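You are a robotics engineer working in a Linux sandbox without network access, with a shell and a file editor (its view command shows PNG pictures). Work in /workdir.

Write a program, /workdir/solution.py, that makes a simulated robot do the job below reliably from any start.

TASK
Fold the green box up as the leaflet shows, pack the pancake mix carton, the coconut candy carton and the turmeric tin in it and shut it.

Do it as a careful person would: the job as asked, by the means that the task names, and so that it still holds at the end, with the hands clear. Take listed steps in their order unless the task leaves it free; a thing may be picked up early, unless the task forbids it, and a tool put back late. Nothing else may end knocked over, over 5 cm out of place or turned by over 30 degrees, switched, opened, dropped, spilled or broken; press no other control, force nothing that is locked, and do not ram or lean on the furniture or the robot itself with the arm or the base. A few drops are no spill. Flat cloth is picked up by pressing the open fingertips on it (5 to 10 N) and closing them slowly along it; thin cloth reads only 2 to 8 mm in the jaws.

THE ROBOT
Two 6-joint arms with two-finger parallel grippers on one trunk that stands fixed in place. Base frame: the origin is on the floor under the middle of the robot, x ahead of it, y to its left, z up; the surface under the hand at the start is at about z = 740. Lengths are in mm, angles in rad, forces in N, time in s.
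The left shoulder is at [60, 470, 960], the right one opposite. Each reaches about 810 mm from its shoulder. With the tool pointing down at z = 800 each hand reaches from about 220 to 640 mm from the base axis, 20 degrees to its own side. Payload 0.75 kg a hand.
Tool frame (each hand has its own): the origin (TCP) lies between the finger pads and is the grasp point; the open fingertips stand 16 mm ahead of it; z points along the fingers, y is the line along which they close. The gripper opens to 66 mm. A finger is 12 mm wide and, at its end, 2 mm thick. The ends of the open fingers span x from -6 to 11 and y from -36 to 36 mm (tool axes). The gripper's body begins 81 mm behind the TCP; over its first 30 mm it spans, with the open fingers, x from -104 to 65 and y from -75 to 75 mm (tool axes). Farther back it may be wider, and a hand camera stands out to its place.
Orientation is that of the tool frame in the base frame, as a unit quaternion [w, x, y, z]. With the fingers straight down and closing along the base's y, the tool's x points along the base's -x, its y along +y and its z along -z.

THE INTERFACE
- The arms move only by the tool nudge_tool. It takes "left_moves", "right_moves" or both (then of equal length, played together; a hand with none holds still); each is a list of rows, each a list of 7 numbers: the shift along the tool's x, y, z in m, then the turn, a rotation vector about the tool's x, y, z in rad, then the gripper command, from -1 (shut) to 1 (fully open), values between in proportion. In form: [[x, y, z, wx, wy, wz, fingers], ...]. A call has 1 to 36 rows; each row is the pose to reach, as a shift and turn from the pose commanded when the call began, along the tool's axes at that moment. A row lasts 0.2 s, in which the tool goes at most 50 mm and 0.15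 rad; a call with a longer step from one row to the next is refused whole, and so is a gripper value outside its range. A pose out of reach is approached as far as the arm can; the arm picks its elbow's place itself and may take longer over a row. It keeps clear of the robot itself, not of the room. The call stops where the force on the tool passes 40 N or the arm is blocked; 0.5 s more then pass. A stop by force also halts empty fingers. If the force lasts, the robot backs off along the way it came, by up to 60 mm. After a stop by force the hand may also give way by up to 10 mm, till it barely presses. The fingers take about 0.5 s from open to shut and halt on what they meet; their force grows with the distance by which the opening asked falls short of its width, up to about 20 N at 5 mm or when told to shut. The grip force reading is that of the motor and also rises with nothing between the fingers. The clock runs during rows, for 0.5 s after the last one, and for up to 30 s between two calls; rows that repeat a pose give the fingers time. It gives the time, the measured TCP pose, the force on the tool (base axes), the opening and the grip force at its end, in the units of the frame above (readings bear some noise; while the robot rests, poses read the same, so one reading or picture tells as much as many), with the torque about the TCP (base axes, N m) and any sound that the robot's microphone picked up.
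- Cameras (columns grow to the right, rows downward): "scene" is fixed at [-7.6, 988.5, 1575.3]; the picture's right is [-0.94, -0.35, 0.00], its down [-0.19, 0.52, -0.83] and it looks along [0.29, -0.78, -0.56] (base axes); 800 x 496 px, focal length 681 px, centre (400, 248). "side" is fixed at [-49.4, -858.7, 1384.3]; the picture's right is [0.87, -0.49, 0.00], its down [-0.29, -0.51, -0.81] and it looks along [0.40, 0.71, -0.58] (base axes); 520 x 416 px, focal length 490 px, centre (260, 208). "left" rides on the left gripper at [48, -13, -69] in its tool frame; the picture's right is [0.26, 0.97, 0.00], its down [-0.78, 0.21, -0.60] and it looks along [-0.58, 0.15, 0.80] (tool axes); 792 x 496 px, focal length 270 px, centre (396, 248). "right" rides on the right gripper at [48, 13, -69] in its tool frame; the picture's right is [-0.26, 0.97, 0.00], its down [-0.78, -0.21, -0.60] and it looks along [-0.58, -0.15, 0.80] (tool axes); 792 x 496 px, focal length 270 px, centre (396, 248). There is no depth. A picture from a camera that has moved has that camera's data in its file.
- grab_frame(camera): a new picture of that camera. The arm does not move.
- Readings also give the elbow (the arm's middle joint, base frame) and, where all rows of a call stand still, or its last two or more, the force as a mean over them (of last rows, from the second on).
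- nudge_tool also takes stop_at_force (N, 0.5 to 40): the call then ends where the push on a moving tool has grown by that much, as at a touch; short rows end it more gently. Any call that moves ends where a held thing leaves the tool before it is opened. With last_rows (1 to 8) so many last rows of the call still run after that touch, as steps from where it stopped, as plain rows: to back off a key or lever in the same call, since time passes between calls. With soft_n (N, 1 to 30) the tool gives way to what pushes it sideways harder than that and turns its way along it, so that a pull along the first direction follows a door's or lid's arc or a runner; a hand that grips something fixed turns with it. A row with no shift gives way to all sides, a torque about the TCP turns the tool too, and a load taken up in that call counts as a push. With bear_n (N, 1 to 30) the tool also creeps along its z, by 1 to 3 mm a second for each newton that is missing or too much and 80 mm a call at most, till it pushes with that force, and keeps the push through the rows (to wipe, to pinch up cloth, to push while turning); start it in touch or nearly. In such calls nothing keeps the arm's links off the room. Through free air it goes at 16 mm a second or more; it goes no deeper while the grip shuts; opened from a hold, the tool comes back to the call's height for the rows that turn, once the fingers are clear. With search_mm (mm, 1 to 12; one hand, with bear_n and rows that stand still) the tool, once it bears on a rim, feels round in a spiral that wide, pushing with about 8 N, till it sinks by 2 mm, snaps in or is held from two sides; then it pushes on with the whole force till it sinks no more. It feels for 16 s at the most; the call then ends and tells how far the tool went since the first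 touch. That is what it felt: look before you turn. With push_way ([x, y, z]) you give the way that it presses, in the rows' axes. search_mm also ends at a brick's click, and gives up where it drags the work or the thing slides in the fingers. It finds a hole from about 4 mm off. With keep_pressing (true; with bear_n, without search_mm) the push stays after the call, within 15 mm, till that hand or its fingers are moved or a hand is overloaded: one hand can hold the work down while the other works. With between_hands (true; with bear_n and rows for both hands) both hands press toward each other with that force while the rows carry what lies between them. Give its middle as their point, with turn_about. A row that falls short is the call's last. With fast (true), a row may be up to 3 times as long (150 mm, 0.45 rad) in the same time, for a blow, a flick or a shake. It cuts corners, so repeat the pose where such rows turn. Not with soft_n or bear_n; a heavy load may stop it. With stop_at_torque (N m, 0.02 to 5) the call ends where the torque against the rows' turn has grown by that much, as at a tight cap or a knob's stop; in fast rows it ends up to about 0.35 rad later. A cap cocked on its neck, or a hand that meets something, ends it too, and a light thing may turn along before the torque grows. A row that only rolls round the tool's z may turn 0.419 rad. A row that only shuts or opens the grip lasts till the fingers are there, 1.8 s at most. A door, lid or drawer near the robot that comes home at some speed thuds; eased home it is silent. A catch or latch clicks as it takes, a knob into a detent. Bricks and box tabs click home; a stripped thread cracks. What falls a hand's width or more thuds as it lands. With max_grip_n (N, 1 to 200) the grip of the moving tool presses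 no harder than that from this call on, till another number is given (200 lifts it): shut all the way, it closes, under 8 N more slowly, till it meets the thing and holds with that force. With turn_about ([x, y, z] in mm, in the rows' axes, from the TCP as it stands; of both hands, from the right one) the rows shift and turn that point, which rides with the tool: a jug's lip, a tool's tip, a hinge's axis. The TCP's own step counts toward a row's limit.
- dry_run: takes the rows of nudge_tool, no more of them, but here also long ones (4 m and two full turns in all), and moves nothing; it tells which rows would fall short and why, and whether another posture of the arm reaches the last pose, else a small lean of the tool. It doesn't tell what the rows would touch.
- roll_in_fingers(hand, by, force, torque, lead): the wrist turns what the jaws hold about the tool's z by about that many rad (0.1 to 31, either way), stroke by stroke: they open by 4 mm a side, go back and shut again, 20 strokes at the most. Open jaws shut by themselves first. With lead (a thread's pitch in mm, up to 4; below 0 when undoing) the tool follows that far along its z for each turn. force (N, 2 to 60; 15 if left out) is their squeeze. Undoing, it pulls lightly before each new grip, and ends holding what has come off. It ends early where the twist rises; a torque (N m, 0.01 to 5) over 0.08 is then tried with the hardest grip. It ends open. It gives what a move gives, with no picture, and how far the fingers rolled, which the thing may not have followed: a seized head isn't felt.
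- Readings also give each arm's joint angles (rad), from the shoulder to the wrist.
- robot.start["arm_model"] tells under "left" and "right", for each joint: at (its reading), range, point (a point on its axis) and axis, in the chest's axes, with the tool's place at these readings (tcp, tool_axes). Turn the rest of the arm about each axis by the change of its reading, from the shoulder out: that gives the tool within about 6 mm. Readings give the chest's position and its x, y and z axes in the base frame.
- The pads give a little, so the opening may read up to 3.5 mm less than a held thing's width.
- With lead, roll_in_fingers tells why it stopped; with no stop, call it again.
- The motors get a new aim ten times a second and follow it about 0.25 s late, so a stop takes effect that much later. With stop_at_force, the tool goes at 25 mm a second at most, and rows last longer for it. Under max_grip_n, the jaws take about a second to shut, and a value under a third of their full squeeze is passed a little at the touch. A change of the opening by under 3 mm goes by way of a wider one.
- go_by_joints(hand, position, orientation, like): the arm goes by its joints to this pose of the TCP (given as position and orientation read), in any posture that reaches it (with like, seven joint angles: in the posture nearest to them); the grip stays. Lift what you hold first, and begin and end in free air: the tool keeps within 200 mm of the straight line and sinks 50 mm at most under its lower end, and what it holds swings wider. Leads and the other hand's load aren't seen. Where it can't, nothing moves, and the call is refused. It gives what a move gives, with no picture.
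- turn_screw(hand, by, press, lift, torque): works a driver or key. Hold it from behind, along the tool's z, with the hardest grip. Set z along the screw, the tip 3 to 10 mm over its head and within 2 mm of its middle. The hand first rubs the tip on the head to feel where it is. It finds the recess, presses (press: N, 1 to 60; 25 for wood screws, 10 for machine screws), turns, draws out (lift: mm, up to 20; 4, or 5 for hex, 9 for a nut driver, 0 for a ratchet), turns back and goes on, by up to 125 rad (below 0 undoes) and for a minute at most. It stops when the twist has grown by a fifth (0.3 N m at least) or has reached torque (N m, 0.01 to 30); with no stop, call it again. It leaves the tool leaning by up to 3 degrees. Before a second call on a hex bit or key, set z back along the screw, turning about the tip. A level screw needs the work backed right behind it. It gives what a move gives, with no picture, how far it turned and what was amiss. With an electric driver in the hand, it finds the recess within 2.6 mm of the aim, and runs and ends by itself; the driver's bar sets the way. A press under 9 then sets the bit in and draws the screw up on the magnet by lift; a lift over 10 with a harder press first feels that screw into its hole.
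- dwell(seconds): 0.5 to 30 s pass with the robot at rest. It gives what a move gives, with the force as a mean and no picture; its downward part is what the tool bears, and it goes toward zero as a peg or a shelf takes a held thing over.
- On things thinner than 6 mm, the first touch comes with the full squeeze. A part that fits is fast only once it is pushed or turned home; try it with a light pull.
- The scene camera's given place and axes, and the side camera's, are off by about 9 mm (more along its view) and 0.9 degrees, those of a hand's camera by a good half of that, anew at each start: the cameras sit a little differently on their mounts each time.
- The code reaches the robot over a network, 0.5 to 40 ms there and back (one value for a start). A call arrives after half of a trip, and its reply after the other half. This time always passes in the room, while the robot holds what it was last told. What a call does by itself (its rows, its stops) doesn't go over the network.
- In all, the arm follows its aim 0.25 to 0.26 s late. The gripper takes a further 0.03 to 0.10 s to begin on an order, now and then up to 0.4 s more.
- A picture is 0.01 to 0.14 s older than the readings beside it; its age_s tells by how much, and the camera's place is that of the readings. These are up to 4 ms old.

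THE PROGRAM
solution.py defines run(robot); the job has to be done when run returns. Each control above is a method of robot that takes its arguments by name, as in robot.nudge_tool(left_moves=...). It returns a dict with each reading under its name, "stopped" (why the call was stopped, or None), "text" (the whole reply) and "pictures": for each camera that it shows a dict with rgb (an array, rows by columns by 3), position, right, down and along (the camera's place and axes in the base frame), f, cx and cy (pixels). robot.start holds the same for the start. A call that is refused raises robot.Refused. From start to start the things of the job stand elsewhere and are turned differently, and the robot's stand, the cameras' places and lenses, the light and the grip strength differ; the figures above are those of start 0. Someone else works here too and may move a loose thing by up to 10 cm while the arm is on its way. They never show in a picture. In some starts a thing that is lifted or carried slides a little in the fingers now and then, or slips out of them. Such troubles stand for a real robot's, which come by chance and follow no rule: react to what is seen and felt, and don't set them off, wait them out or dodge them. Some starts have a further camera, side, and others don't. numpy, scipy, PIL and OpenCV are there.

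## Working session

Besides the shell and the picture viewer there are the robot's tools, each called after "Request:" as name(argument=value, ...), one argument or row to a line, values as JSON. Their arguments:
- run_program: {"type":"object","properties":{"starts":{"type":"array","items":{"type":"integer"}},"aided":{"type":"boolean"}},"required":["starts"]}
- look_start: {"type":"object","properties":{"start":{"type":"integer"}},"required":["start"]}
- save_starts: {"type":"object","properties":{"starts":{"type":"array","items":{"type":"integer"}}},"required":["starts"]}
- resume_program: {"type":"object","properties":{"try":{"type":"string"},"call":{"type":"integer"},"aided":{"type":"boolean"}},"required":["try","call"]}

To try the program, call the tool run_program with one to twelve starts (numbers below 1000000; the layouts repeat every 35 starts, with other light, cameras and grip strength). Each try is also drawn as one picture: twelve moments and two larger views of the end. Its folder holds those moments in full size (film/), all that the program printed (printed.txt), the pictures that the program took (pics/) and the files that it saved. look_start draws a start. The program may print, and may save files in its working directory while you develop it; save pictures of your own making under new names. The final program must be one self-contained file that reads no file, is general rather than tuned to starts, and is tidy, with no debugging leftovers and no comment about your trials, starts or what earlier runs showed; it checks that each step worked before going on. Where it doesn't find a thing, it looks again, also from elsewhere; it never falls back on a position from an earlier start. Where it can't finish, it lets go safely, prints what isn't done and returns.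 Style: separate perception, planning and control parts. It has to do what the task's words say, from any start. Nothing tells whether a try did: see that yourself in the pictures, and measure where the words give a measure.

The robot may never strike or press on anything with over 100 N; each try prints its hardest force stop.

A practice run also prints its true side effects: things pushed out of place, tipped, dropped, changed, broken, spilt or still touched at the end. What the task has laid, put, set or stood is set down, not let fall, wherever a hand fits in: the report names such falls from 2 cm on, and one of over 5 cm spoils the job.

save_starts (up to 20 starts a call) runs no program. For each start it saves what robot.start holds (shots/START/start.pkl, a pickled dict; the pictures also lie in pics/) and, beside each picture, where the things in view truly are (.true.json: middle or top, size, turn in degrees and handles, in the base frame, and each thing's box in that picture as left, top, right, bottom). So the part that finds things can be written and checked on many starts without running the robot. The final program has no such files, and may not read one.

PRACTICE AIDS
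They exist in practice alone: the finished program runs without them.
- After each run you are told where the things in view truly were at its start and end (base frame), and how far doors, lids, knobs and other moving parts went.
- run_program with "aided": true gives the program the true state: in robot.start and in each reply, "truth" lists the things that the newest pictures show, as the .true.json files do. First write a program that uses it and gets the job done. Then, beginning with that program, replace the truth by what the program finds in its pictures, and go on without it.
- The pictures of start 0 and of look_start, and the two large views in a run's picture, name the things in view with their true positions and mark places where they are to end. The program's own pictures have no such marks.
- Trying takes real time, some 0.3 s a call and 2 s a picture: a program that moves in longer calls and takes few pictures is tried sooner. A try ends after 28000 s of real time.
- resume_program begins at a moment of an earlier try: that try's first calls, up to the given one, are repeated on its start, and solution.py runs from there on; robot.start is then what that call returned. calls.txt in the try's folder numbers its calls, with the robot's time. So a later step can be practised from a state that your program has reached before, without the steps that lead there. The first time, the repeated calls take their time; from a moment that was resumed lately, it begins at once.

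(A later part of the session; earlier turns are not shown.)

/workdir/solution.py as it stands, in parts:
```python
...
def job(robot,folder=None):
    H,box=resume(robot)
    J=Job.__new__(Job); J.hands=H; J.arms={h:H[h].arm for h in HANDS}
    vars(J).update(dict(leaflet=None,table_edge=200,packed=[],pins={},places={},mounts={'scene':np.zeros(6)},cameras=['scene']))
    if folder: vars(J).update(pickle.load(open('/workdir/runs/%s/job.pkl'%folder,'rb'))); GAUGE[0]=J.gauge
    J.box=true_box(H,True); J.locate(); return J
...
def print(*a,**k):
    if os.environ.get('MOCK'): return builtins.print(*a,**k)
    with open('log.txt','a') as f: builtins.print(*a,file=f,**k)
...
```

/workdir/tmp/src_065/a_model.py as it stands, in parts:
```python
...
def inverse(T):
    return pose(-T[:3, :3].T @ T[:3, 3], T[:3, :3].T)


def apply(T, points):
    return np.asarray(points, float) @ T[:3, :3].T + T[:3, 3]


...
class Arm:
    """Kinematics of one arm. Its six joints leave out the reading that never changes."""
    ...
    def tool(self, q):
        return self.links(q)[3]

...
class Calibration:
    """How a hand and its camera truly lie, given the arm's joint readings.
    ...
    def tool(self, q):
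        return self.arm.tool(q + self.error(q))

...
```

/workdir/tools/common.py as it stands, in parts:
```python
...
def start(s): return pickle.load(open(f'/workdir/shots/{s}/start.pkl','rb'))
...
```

```bash
cd /workdir
F='s/ (front|top|inner|ns|nfe|nbe|fs|ffe|fbe)=-?[0-9]+//g'
for s in 12 3 13; do echo "#### $s"; grep -E "^(STATE|snap|seated|HEARD|Trouble|== )|levered|tipped|stopped.*force" runs/066_start$s/log.txt | sed -e "s/'//g" | cut -c1-150 | awk '/far wing/{exit} {print}'; done
```

```text
#### 12
STATE t96 [399.  16.] 176 {}
== far side right -76 30 1 pin [-90.   1.   1.] [ 0.63 -0.4  -0.67]
  levered [389.  17.] 172 top=1 fs=14 fbe=43 tip [44.5 30.2] w8 [11. -3.] [ 1.  0. 19.]
  levered [382.  18.] 169 top=1 fs=9 fbe=21 tip [ 7.  47.8] w10 [ 3. -1.] [-1.  0. 19.]
STATE t208 [374.  18.] 167 {fs: 89, ffe: -20, fbe: -16}
STATE t232 [385.  16.] 170 {fs: 89, ffe: -20, fbe: -16}
== near side left -76 30 1 pin [-120.    1.    1.] [ 0.09  0.64 -0.77]
  levered [391.  15.] 169 top=1 ns=9 nfe=37 fs=89 ffe=-20 fbe=-16 tip [47.2 24.4] w37 [11. -0.] [ 2. -2. 20.]
  levered [391.  15.] 169 ns=49 nfe=67 fs=89 ffe=-20 fbe=-16 tip [12.5 51.3] w34 [ 5. -1.] [ 1. -2. 22.]
STATE t348 [392.  16.] 168 {ns: 91, nfe: -20, nbe: -29, fs: 89, ffe: -20, fbe: -16}
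STATE t368 [392.   6.] 174 {ns: 91, nfe: -20, nbe: -29, fs: 89, ffe: -20, fbe: -16}
STATE t435 [390.   6.] 174 {ns: 88, nfe: 86, nbe: -29, fs: 90, ffe: 88, fbe: -16}
STATE t507 [389.   6.] 174 {ns: 89, nfe: 86, nbe: 90, fs: 90, ffe: 87, fbe: 90}
== front 0 1 pin [ 0. 45.  3.] [ 0.21  0.27 -0.94]
  tipped [389.   4.] 174 front=15 top=33 inner=16 ns=89 nfe=86 nbe=90 fs=90 ffe=87 fbe=90 tip [31.4 26.6] w29 [ 2. -3.] [-0. -0. 26.]
STATE t562 [389.   5.] 174 {front: 24, top: 15, inner: 5, ns: 89, nfe: 86, nbe: 90, fs: 90, ffe: 87, fbe: 89}
snap 17.1
snap 8.7
HEARD heard: click, click
seated [90. 90. 89.]
STATE t605 [390.   5.] 174 {front: 90, top: 90, inner: 89, ns: 89, nfe: 90, nbe: 90, fs: 89, ffe: 90, fbe: 89}
STATE t621 [385. 154.] -179 {front: 90, top: 90, inner: 90, ns: 89, nfe: 90, nbe: 90, fs: 89, ffe: 90, fbe: 89}
STATE t715 [385. 157.] -179 {front: 90, top: 90, inner: 90, lid: 5, ns: 89, nfe: 90, nbe: 90, fs: 89, ffe: 90, fbe: 89}
STATE t737 [385. 157.] -179 {front: 90, top: 90, inner: 90, lid: 35, ns: 89, nfe: 90, nbe: 90, fs: 89, ffe: 90, fbe: 89}
#### 3
STATE t87 [401.  18.] 175 {}
== far side right -76 30 1 pin [-90.   1.   1.] [ 0.63 -0.4  -0.67]
  levered [393.  19.] 172 front=1 top=1 fs=3 fbe=16 tip [25.5 38.7] w0 [ 2. -2.] [ 0. -0. 21.]
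  levered [389.  19.] 170 front=1 fs=13 fbe=26 tip [ 3.3 54.8] w13 [ 3. -0.] [-1.  1. 22.]
STATE t199 [384.  19.] 168 {fs: 92, ffe: -30, fbe: -22}
STATE t199 [384.  19.] 168 {fs: 92, ffe: -30, fbe: -22}
== near side left -76 30 1 pin [-120.    1.    1.] [ 0.09  0.64 -0.77]
  levered [388.  18.] 168 ns=7 nfe=38 fs=92 ffe=-30 fbe=-22 tip [47.4 22.3] w44 [12. -0.] [ 2. -3. 21.]
  levered [389.  18.] 168 ns=52 nfe=70 fs=92 ffe=-30 fbe=-22 tip [11.3 50.1] w38 [ 5. -0.] [ 1. -3. 22.]
STATE t321 [389.  18.] 168 {ns: 91, nfe: -19, nbe: -29, fs: 92, ffe: -30, fbe: -21}
STATE t340 [391.  10.] 172 {ns: 91, nfe: -19, nbe: -29, fs: 92, ffe: -30, fbe: -21}
STATE t407 [392.  12.] 172 {ns: 89, nfe: 87, nbe: -29, fs: 91, ffe: 87, fbe: -21}
STATE t477 [393.  10.] 173 {ns: 89, nfe: 87, nbe: 90, fs: 90, ffe: 87, fbe: 91}
== front 0 1 pin [ 0. 45.  3.] [ 0.21  0.27 -0.94]
  tipped [394.  10.] 173 front=16 top=35 inner=14 ns=89 nfe=87 nbe=90 fs=90 ffe=87 fbe=91 tip [31.7 29. ] w32 [ 3. -3.] [-4. -5. 24.]
STATE t530 [395.  10.] 172 {front: 27, top: 16, ns: 89, nfe: 87, nbe: 90, fs: 90, ffe: 87, fbe: 91}
snap 18.7
snap 18.5
snap 8.3
seated [ 90.  70. 108.]
STATE t577 [396.  11.] 172 {front: 90, top: 70, inner: 108, ns: 90, nfe: 90, nbe: 90, fs: 90, ffe: 90, fbe: 91}
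STATE t592 [382. 153.] 180 {front: 52, top: 54, inner: 64, ns: 90, nfe: 90, nbe: 89, fs: 90, ffe: 87, fbe: 90}
STATE t647 [381. 155.] 180 {front: 52, top: 54, inner: 64, lid: 5, ns: 90, nfe: 90, nbe: 89, fs: 90, ffe: 87, fbe: 90}
STATE t669 [381. 155.] 180 {front: 52, top: 54, inner: 64, lid: 34, ns: 90, nfe: 90, nbe: 89, fs: 90, ffe: 87, fbe: 90}
#### 13
STATE t161 [401.  16.] 175 {}
== far side right -76 30 1 pin [-90.   1.   1.] [ 0.63 -0.4  -0.67]
  levered [396.  16.] 173 front=1 top=1 fs=18 fbe=46 tip [40.6 37.4] w22 [11. -3.] [-1. -0. 25.]
  levered [392.  16.] 170 front=1 fs=7 fbe=22 tip [-0.5 55.7] w0 [ 3. -1.] [ 0.  0. 22.]
STATE t273 [384.  15.] 168 {fs: 92, ffe: -32, fbe: -26}
STATE t273 [384.  15.] 168 {fs: 92, ffe: -32, fbe: -26}
== near side left -76 30 1 pin [-120.    1.    1.] [ 0.1   0.64 -0.77]
  levered [388.  16.] 168 ns=10 nfe=50 fs=92 ffe=-32 fbe=-26 tip [42.7 13.8] w51 [ 7. -3.] [ 0. -3. 17.]
  levered [392.  15.] 169 ns=26 nfe=60 fs=92 ffe=-32 fbe=-26 tip [30.4 28.2] w52 [ 8. -7.] [ 3.  0. 15.]
STATE t429 [394.  14.] 169 {ns: 92, nfe: -19, nbe: -32, fs: 92, ffe: -32, fbe: -26}
STATE t445 [388.   6.] 173 {ns: 92, nfe: -19, nbe: -32, fs: 92, ffe: -32, fbe: -26}
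STATE t512 [384.   6.] 174 {ns: 89, nfe: 86, nbe: -32, fs: 88, ffe: 86, fbe: -25}
STATE t581 [383.   8.] 174 {ns: 89, nfe: 86, nbe: 90, fs: 90, ffe: 86, fbe: 90}
== front 0 1 pin [ 0. 45.  3.] [ 0.2   0.28 -0.94]
  tipped [385.  10.] 174 top=53 inner=20 ns=89 nfe=86 nbe=90 fs=90 ffe=86 fbe=90 tip [17.4 53.7] w26 [5. 2.] [-4. -5. 23.]
STATE t637 [385.  10.] 174 {front: 9, top: 24, inner: 6, ns: 89, nfe: 86, nbe: 89, fs: 90, ffe: 86, fbe: 90}
snap 8.2
seated [ 90.  70. 109.]
STATE t676 [385.  10.] 174 {front: 90, top: 70, inner: 109, ns: 90, nfe: 90, nbe: 89, fs: 90, ffe: 90, fbe: 90}
STATE t691 [384. 158.] 180 {front: 52, top: 55, inner: 64, ns: 90, nfe: 87, nbe: 89, fs: 90, ffe: 87, fbe: 89}
STATE t722 [384. 158.] 180 {front: 52, top: 55, inner: 64, lid: 5, ns: 90, nfe: 87, nbe: 89, fs: 90, ffe: 87, fbe: 89}
STATE t744 [384. 158.] 180 {front: 52, top: 55, inner: 64, lid: 34, ns: 90, nfe: 87, nbe: 89, fs: 90, ffe: 87, fbe: 89}
```

```bash
cd /workdir; F='s/ (front|top|inner|ns|nfe|nbe|fs|ffe|fbe)=-?[0-9]+//g'; for s in 12 7; do echo "#### $s"; awk '/== far wing/{p=1} p' runs/066_start$s/log.txt | grep -v "plan\|raised" | sed -E "$F" | cut -c1-130 | head -16; done; echo "### 7"; head -22 runs/066_start7/log.txt | cut -c1-140; echo "### 20"; grep -v carried runs/066_start20/log.txt | cut -c1-140; echo "### 11"; grep -v carried runs/066_start11/log.txt | cut -c1-100; grep -B3 -A3 "press\|seat" runs/049_start12/printed.txt | head -12 | cut -c1-150
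```

```text
#### 12
== far wing right 0 20 1 pin [-90.  15.   1.] [ 0.61 -0.42 -0.67]
Trouble with folding the far wing: the right hand cannot reach [577.  27. 783.]
stopped: stopped in row 2 (left hand): the force on the tool passed its limit at 40 N (the readings are from after the stop); the 
Withdrawing the left hand: stopped in row 2 (left hand): the force on the tool passed its limit at 40 N (the readings are from aft
Trouble with folding the far wing: no arm posture was found for the far wing
Trouble with folding the far wing: no arm posture was found for the far wing
FAIL folding the far wing did not work
STATE t764 [504. 307.] 174 {'front': 90, 'top': 90, 'inner': 90, 'back': -2, 'lid': 12, 'ns': 89, 'nfe': 90, 'nbe': 90, 'fs': 89, 
END t764 back=-2 lid=12
#### 7
== far wing right 0 20 1 pin [-90.  15.   1.] [ 0.61 -0.42 -0.67]
Trouble with folding the far wing: the right hand cannot reach [571. -98. 761.]
== far wing right -35 30 1 pin [-90.   0.   1.] [ 0.65 -0.37 -0.67]
  risen [564. 182.] 159 back=-2 lid=4 flap=1 fw=1 tip [49.2 -0.2] w66 [-1. -3.] [0. 0. 2.]
  pressed [563. 184.] 158 back=-2 lid=2 flap=1 fw=1 tip [16.6  7.6] w0 [ 2. -3.] [ 0.  0. 17.]
  risen [563. 184.] 158 back=-2 lid=4 flap=1 fw=1 tip [49.5 -0.7] w66 [-1. -1.] [-2.  5.  2.]
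  pressed [561. 186.] 157 back=-2 lid=2 flap=1 fw=1 tip [17.7  9.3] w1 [ 2. -2.] [-2.  4. 21.]
  risen [561. 186.] 157 back=-2 lid=4 flap=1 fw=1 tip [49.4 -0. ] w66 [ 3. -3.] [-3.  3.  2.]
  pressed [560. 188.] 156 back=-2 lid=2 flap=1 fw=1 tip [17.6  7.4] w0 [ 3. -2.] [-1.  1. 22.]
  risen [560. 188.] 156 back=-2 lid=4 flap=1 fw=1 tip [50.7  0.2] w66 [-1. -1.] [-2.  5.  2.]
  pressed [558. 190.] 155 back=-2 lid=2 flap=1 fw=1 tip [16.2  8.5] w0 [ 1. -2.] [ 0.  0. 22.]
  risen [558. 190.] 155 back=-2 lid=4 flap=1 fw=1 tip [47.5 -5.4] w66 [ 3. -2.] [-1.  3.  2.]
  pressed [557. 193.] 154 back=-2 lid=2 flap=1 fw=1 tip [16.9  8.8] w0 [ 1. -2.] [-1.  2. 21.]
  risen [557. 193.] 154 back=-2 lid=4 flap=1 fw=1 tip [51.4 -1.6] w66 [-1. -2.] [-2.  4.  2.]
  pressed [556. 195.] 153 back=-2 lid=2 flap=1 fw=1 tip [17.1  8.5] w0 [ 2. -1.] [ 0. -1. 22.]
  risen [556. 195.] 153 back=-2 lid=4 flap=1 fw=1 tip [48.2 -3.3] w66 [-2.  0.] [-2.  5.  2.]
### 7
survey 3000 [454. 100.] edge 284.0 leaflet [640. -20.]
  plan carrying the coconut candy carton 0.4
  spot coconut [-1.  0.] 1.0
coconut left width 44.1 33.0 [540. 540.]
  lifted 44.1 [ 1.4 -0.2 -2.8]
  carried 44.1 [ 3.8 -1.2 -2.1]
  carried 44.1 [-2.9  1.1  0.5]
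  carried 44.1 [ 0.2 -0.8 -3.4]
  plan carrying the turmeric tin 0.4
  spot turmeri [ 2. -0.] 0.43
turmeri left width 51.6 32.8 [260. 460.]
  lifted 51.6 [ 2.6 -0.9 -3. ]
  carried 51.6 [-2.4 -0.2  0. ]
  carried 51.6 [-2.3  0.6  0.9]
  carried 51.6 [-0.2 -0.4 -3.8]
HEARD heard: thud
  plan sliding the blank 0.2
  plan sliding the blank 0.6
  plan sliding the blank 0.2
  plan sliding the blank 0.7
STATE t138 [389. 159.] -180 {}
  plan lifting the lid 1.0
### 20
survey 2756 [423.   0.] edge 232.0 leaflet [660.  24.]
  plan carrying the turmeric tin 0.0
  spot turmeri [-1. -1.] 0.81
turmeri left width 51.8 33.0 [320. 400.]
  lifted 51.8 [ 2.  -0.5 -4.4]
  plan sliding the blank 0.1
  plan sliding the blank 0.1
  plan sliding the blank 0.1
  plan sliding the blank 0.1
  plan sliding the blank 0.1
  plan sliding the blank 0.1
FAIL placing the box did not work
STATE t114 [400.  12.] 166 {}
END t114 
### 11
survey 3141 [497.  35.] edge 332.0 leaflet [748.  24.]
  plan carrying the pancake mix carton 0.4
  spot pancake [  52. -216.] 0.35
pancake right width 0.0 22.9 [ 520. -460.]
  lifted 0.0 [ 3.  -1.2 -2. ]
  plan carrying the pancake mix carton 0.4
  spot pancake [31. -5.] 0.34
pancake right width 0.0 24.5 [ 520. -460.]
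  lifted 0.0 [ 3.6 -2.3 -1.4]
  plan carrying the pancake mix carton 0.7
  spot pancake [39. -2.] 0.28
pancake right width 0.0 25.2 [ 520. -460.]
  lifted 0.0 [ 3.2 -1.6 -2.9]
  plan carrying the pancake mix carton 3.3
  spot pancake [-125.   -8.] 0.3
pancake right width 0.0 24.7 [ 520. -460.]
  lifted 0.0 [ 2.6 -2.  -3.4]
  plan carrying the pancake mix carton 0.0
  spot pancake [105.   6.] 0.23
FAIL the right hand cannot reach [ 630. -689.  810.]
STATE t132 [497.  35.] 173 {}
END t132 
resumed at 688.10_385.5_-46.3.pkl off 0.40
STATE [390.  -1.] -177 {'front': 90, 'top': 77, 'inner': 102, 'near side': 90, 'near back ear': 90, 'far side': 90, 'far back ear': 90}
HEARD heard: click, click
press {'left': (array([ 2.8, -3.4, 25.2]), np.float64(20.0))}
seated [90. 95. 84.]
STATE [389.  -1.] -177 {'front': 90, 'top': 95, 'inner': 84, 'near side': 90, 'near back ear': 90, 'far side': 90, 'far back ear': 90}
  plan packing the pancake mix carton 1.1
pancake mix carton right width 54.2 [ 0.7 -0.9 10.7]
--
STATE [385. 160.] -179 {'front': 90, 'top': 93, 'inner': 86, 'near side': 90, 'near back ear': 90, 'far side': 90, 'far back ear': 90}
  plan the far wing 6.0
== far wing right -78 10 1 pin [-105.    0.    1.] [ 0.29 -0.58 -0.77]
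```

```bash
cd /workdir
sed -n '/^def run/,$p' runs/048_start12/solution.py | cut -c1-200; cut -c1-150 runs/048_start12/printed.txt | head -24; python3 - <<'E'
import sys,glob,pickle,cv2,numpy as np
fs=sorted(glob.glob('/workdir/runs/066_start11/k*spot.pkl'))[:1]+sorted(glob.glob('/workdir/runs/066_start7/k*spot.pkl'))[1:2]+sorted(glob.glob('/workdir/runs/066_start13/k*spot.pkl'))[:2]
ims=[cv2.resize(cv2.imdecode(pickle.load(open(f,'rb'))['views'][0]['rgb'],1),None,fx=.7,fy=.7) for f in fs]
cv2.imwrite('/workdir/tmp/v.png',np.vstack([np.hstack(ims[:2]),np.hstack(ims[2:])]))
E
sed -n 175,305p src/b_perception.py
```

```text
def run(robot):
    J=job(robot); hands=J.hands; hand=hands['left']
    S=Stance(J.box,'front',0,0,1)
    def rep(t):
        b = true_box(hands, True); print(t, np.round(S.on(b).place(hand.pose, -1, hand.width)), "w%.1f" % hand.width, "F", np.round(S.across(hand.force)), np.round(hands['right'].force[2]),[round(np.d
        return hand.width<12
    def W(out,up,tilt,grip):
        w=S.way(0,out,up,tilt,0); w.grip=grip; return w
    def go(t,*ways):
        hands.move({'left':list(ways)},step=3,free=False); return rep(t)
    for up in (9,6,3,0,-3):
        go('down%d'%up,*[W(-5,up,0,0)]*3)
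        print([l for l in hands.reply['text'].split('\n') if not l.startswith(('left','right','t:','chest'))][:4],[k for k in hands.reply if not k.startswith(('left','right'))] if up==9 else '')
    go('relax',W(-5,8,0,0))
    hands.set_grip("left", [14, 20, 30, 45], 200); rep('open')
    J.let_up("left"); rep('up')
resumed at 677.40_384.9_-45.2.pkl off 0.40
down9 [-8. 13.] w8.4 F [10. 15.] 19.0 [90, 71, 109] [389.   0.]
[] ['stopped', 'text', 't', 'chest position', 'chest axes', 'truth', 'pictures']
down6 [-8. 12.] w8.4 F [10. 20.] 19.0 [90, 72, 108] [389.   0.]
[] 
down3 [-8. 12.] w8.4 F [12. 21.] 20.0 [90, 73, 107] [389.   0.]
[] 
down0 [-9. 12.] w8.4 F [15. 22.] 21.0 [90, 74, 106] [389.   0.]
[] 
down-3 [-8. 12.] w8.4 F [16. 26.] 21.0 [90, 75, 105] [390.  -1.]
[] 
relax [-8. 12.] w8.4 F [ 2. -6.] 25.0 [90, 76, 104] [390.  -1.]
open [-28.  13.] w45.2 F [-0. -2.] 20.0 [90, 77, 102] [390.  -1.]
up [-29.  58.] w45.2 F [-0. -2.] 21.0 [90, 77, 102] [390.  -1.]
            p = view.local(points)
            pull = (np.c_[across, -np.sum(across * p[:, :2], axis=1) / p[:, 2]] * view.f / p[:, 2:]) @ view.camera[:3, :3].T
            wrench = np.c_[np.cross(points, pull), pull]
            J = np.zeros((len(points), len(x)))
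            J[:, :first_own] = wrench @ np.array(own).T
            J[:, 3:first_own] *= moved[owner]
            if view.calibration in calibrations:
                k = first_own + 18 * calibrations.index(view.calibration)
                J[:, k:k + 18] = -wrench @ view.calibration_twists().T
            J[:, first_slack + 6 * i:first_slack + 6 * i + 6] = -wrench @ view.slack_twists().T
            rows.append(J)
            offsets.append(offset)
        J, offset = np.vstack(rows), np.concatenate(offsets)
        step = np.zeros(len(x))
        for scale in np.array([0.5, 0.3, 0.2, 0.15]) * reach:
            weight = 1 / (1 + ((offset - J @ step) / scale) ** 2) / max(1.5, scale) ** 2
            information = J.T @ (J * weight[:, None]) + np.diag(spread**-2.0)
            step = np.linalg.solve(information, J.T @ (weight * offset) - x / spread**2)
        x = x + step
        place = on_table(*(guess.place[:2, 3] + x[:2]), yaw_of(guess.place) + x[2])
        box = Box(place, guess.angles | {n: guess.angles[n] + x[3 + k] for k, n in enumerate(creases)})
        for k, calibration in enumerate(calibrations):
            calibration.values = x[first_own + 18 * k:first_own + 18 * k + 18]
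        for i, view in enumerate(views):
            view.slack = x[first_slack + 6 * i:first_slack + 6 * i + 6]
            view.update()
    doubt = np.sqrt(np.diag(np.linalg.inv(information)))
    agreeing = int(np.sum(np.abs(offset - J @ step) < 1.0))
    return box, agreeing, dict(zip(["x", "y", "yaw", *creases], doubt))



def stencil(outlines, yaw, reach):
    """Flat outlines, turned about their origin, on a patch of the grid that reaches so far to each side."""
    half = int(reach / CELL)
    patch = np.zeros((2 * half + 1,) * 2, np.uint8)
    for outline in outlines:
        cells = (np.asarray(outline, float)[:, :2] @ turn(Z * yaw)[:2, :2].T / CELL + half)[:, ::-1]
        cv2.fillPoly(patch, [np.round(cells * 8).astype(np.int32)], 1, shift=3)
    return patch.astype(np.float32)


def rectangle(x0, x1, y0, y1):
    return [(x0, y0), (x1, y0), (x1, y1), (x0, y1)]


def best_match(layers, yaws, reach):
    """Where some outlines, each laid on its own map, cover the most. Gives the mean cover and the place."""
    best = (-np.inf, None)
    for yaw in yaws:
        score = 0
        for outlines, image in layers:
            patch = stencil(outlines, yaw, reach)
            score = score + cv2.filter2D(image, -1, patch / patch.sum(), borderType=cv2.BORDER_CONSTANT)
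        cell = np.unravel_index(score.argmax(), score.shape)
        if score[cell] > best[0]:
            best = (score[cell], on_table(*GRID[cell], yaw))
    return best


def overview(views, kind, height=0.0):
    """On the grid, the share of a kind among all that the pictures show there."""
    seen = sum(view.from_above(k, height) for view in views for k in view.kinds)
    return sum(view.from_above(kind, height) for view in views) / (seen + 0.3)


def find_blank(views):
    """The flat blank's rough place, or None."""
    outlines = [panel.corners for panel in PANELS.values()]
    layers = [(outlines, overview(views, "card") - overview(views, "table"))]
    _, place = best_match(layers, rad(np.arange(104, 257, 8)), 390)
    cover, place = best_match(layers, yaw_of(place) + rad(np.arange(-6, 7, 1.5)), 390)
    return place if cover > 0.4 else None


def find_table_edge(views):
    """How near to the robot the table is seen to come."""
    share = overview(views, "table")[:, np.abs(GRID[0, :, 1]) < 550]
    enough = np.percentile(share, 75, axis=1) > 0.5
    return GRID[np.argmax(np.convolve(enough, np.ones(5))[4:] == 5), 0, 0]


def find_leaflet(views):
    """The middle of the leaflet's foot, with x pointing away from the robot, or None."""
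    white, table = overview(views, "white"), overview(views, "table")
    layers = [([rectangle(0, 20, -210, 210)], white - table), ([rectangle(-20, 0, -210, 210)], table - white),
              ([rectangle(-4, 12, s * 214, s * 250) for s in (1, -1)], table - white)]
    cover, place = best_match(layers, rad(np.arange(-45, 46, 3)), 260)
    return place if cover > 1.2 else None


def find_good(views, name, near=None):
    """A good's rough place on the table, anywhere or within 160 mm of a place, and how well it shows."""
    good = GOODS[name]
    height = 0.8 * good.size[2]
    own, table = overview(views, good.kind, height), overview(views, "table", height)
    if near is not None:
        own = own * (np.linalg.norm(GRID - near[:2, 3], axis=2) < 160 + good.size[0] / 2)
    x, y = good.size[:2] / 2 + 10
    rim = [rectangle(s * x, s * (x + 14), -y, y) for s in (1, -1)] + [rectangle(-x, x, s * y, s * (y + 14)) for s in (1, -1)]
    layers = [([good.foot], 2 * own - table), (rim, 0.7 * table - 1.5 * own)]
    return best_match(layers, [0.0] if good.round else rad(np.arange(0, 180, 7.5)), 100)


def fit_good(views, name, guess, height=0.0):
    """A good's place from its outline in the pictures, and how sharply that outline shows, from 0 to 1."""
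    good = GOODS[name]
    corners = np.vstack([good.foot + Z * height, good.foot + Z * (height + good.size[2])])

    def contrast(values, spread):
        place, steps = on_table(*values[:2], values[2] / 40), []
        for view in views:
            points = apply(place, corners)
            if view.local(points)[:, 2].min() < 30:
                continue
            hull = cv2.convexHull(view.project(points).astype(np.float32))[:, 0]
            sides = np.roll(hull, -1, axis=0) - hull
            share = np.linspace(0.05, 0.95, 2 if good.round else 10)[:, None, None]
            outward = spread * view.f / np.linalg.norm(view.local(place[:3, 3])) * sides[:, ::-1] * (1, -1)
            outward /= np.linalg.norm(sides, axis=1, keepdims=True) + 1e-6
            step = sum(s * view.sample(view.kinds[good.kind], hull + share * sides - s * k * outward)
                       for s in (1, -1) for k in (0.33, 0.67, 1)) / 3
            steps.append(np.average(np.nan_to_num(step).mean(axis=0), weights=np.linalg.norm(sides, axis=1)))
        return -np.sum(np.square(np.maximum(steps, 0)))

    values = np.array([*guess[:2, 3], 40 * yaw_of(guess)])
    for spread in (16, 7, 3):
        simplex = values + np.vstack([np.zeros(3), spread * 0.7 * np.eye(3)])
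        result = minimize(contrast, values, (spread,), "Nelder-Mead", options={"initial_simplex": simplex, "xatol": 0.2, "fatol": 1e-3})
        values = result.x
    return pose(Z * height) @ on_table(*values[:2], values[2] / 40), np.sqrt(-result.fun / len(views))
```

View /workdir/tmp/v.png

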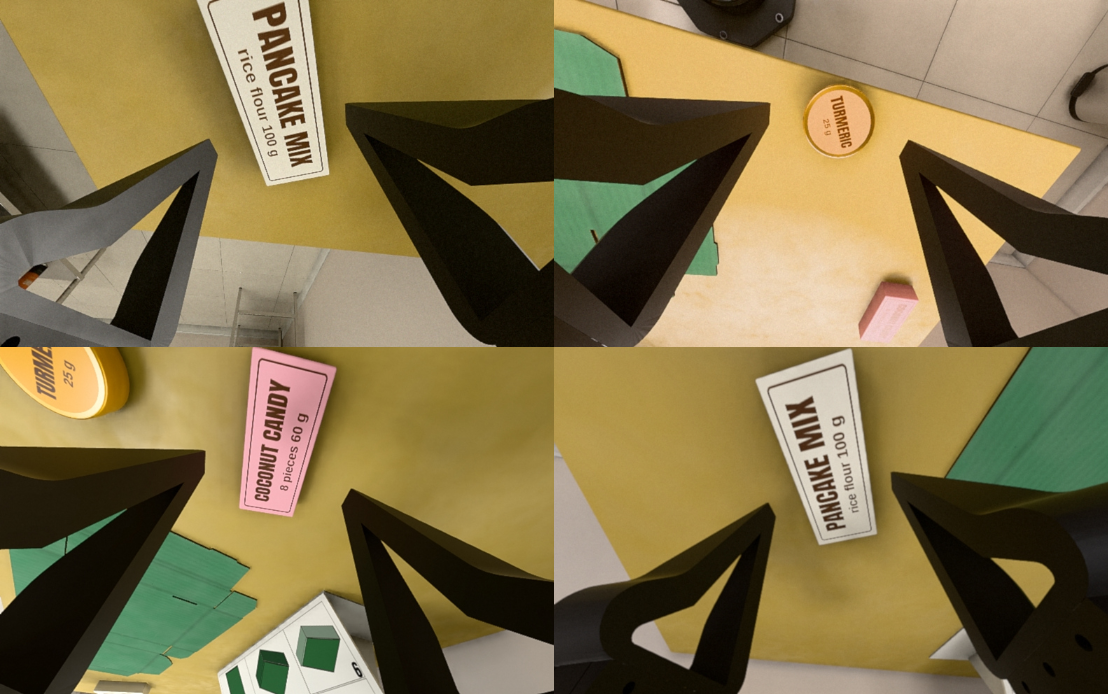

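```bash
cd /workdir; cat > tools/st.py <<'E'
"st.py run start t0 t1 hand: fingertip in the box frame for saved states"
import sys,os,glob,pickle; sys.path[:0]=['/workdir','/workdir/tools']; os.environ['MOCK']='1'
import numpy as np, solution as S, common
def states(run,t0,t1):
    ts=[float(l.split()[1]) for l in open('/workdir/runs/%s/calls.txt'%run) if 'nudge' in l]
    J=pickle.load(open('/workdir/runs/%s/job.pkl'%run,'rb')); loc=[pickle.load(open(f,'rb')) for f in sorted(glob.glob('/workdir/runs/%s/k*loc.pkl'%run))]
    vals=loc[0]['views'][0]['values']
    for t in ts:
        if t0<=t<=t1:
            for f in glob.glob('/workdir/tmp/st/%.1f*'%t):
                d=pickle.load(open(f,'rb'))
                if np.allclose(d['left']['values'],vals): yield t,d,min(loc,key=lambda l:abs(l['extra']['t']-t))['extra']; break
if __name__=='__main__':
    h=sys.argv[4]; A=S.Arm(h,common.start(0)); C=S.Calibration(A)
    for t,d,e in states(sys.argv[1],float(sys.argv[2]),float(sys.argv[3])):
        C.values=d[h]['values']; T=S.inverse(e['place'])@C.tool(d[h]['q'])
        print(t,np.round(S.apply(T,S.TIP),1),'w',d[h]['width'],'F',np.round(d[h]['force']@e['place'][:3,:3]))
E
for a in "25 600 616" "3 562 577" "12 590 605"; do set -- $a; echo $1; python3 tools/st.py 066_start$1 $2 $3 left; done; sed -n 1,22p src/a_model.py | grep -n TIP; grep -n "def seat_tabs" -A8 runs/049_start12/solution.py | cut -c1-160;  grep -n "def wall_hold" -A5 runs/049_start12/solution.py | cut -c1-160
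```

```text
25
601.2 [  0.7 -93.1  16.8] w 30.1 F [-2.  1. -2.]
603.1 [ -1.3 -91.1  62.2] w 30.1 F [ 0. -0. -2.]
606.3 [ -1.  -90.7  94.1] w 0.0 F [-1. -1. -2.]
607.6 [ -1.  -89.4  66.9] w 0.0 F [-1.  1.  1.]
608.9 [  0.1 -90.4  57.2] w 0.0 F [-2.  2. 23.]
609.7 [  0.1 -90.5  57.1] w 0.0 F [-4.  3. 28.]
614.1 [  0.2 -90.5 103.4] w 0.0 F [ 0. -1. -2.]
3
563.8 [ -7.3 -88.6  73. ] w 30.3 F [-0.  0. -2.]
566.9 [ -3.6 -86.3 104.6] w 0.0 F [-1. -0. -2.]
568.1 [ -1.6 -88.2  70.1] w 0.0 F [-1.  1.  1.]
569.4 [  0.8 -90.1  57.4] w 0.0 F [-4.  4. 19.]
570.2 [  0.9 -90.2  57.4] w 0.0 F [-6.  3. 25.]
574.6 [ -1.8 -86.4 109.5] w 0.0 F [-0. -0. -2.]
576.6 [ -2.5 -85.9 111. ] w 0.0 F [ 0.  1. -1.]
12
591.6 [ -0.3 -89.4  71.8] w 29.6 F [-0.  0. -2.]
594.8 [  0.6 -89.4 100.6] w 0.0 F [ 0.  1. -2.]
596.1 [  0.7 -86.9  70.1] w 0.0 F [-0. -0.  2.]
597.5 [  3.1 -88.6  55.9] w 0.0 F [-3.  3. 19.]
598.3 [  3.  -88.5  55.4] w 0.0 F [-4.  5. 25.]
602.8 [  4.1 -89.8 105.1] w 0.0 F [ 0.  0. -2.]
604.7 [  4.  -89.4 106.3] w 0.0 F [-1.  0. -3.]
20:TIP, TIP_HALF = np.array([4.0, 0.0, 16.0]), 5.1  # the middle of the fingers' ends in the tool's frame, and half their width
1301:    def seat_tabs(self):
1302-        self.press({"left": wall_hold(self.box, 0, 0.0, True)}, 27)
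1303-        self.hands.dwell(2)
1304-        print("seated", np.degrees([true_box(self.hands).angles[n] for n in ("front", "top", "inner")]).round())  # DEBUG
1305-        self.let_up("left")
1306-
1307-    def pack(self, name):
1308-        hands = self.hands
1309-        place = self.places[name]
814:def wall_hold(box, depth, width, across=False):
815-    """The upright left hand at the middle of the double front wall, with its fingertips so far below the top."""
816-    R = np.array([-Y, -X, -Z] if across else [X, -Y, -Z]).T
817-    return Way(box.place @ pose((0, -93.2 + 2.5 * across, WALL + CARD - depth) - R @ (5.75, 0, 16), R), width)
818-
819-# =====================================================================================
```

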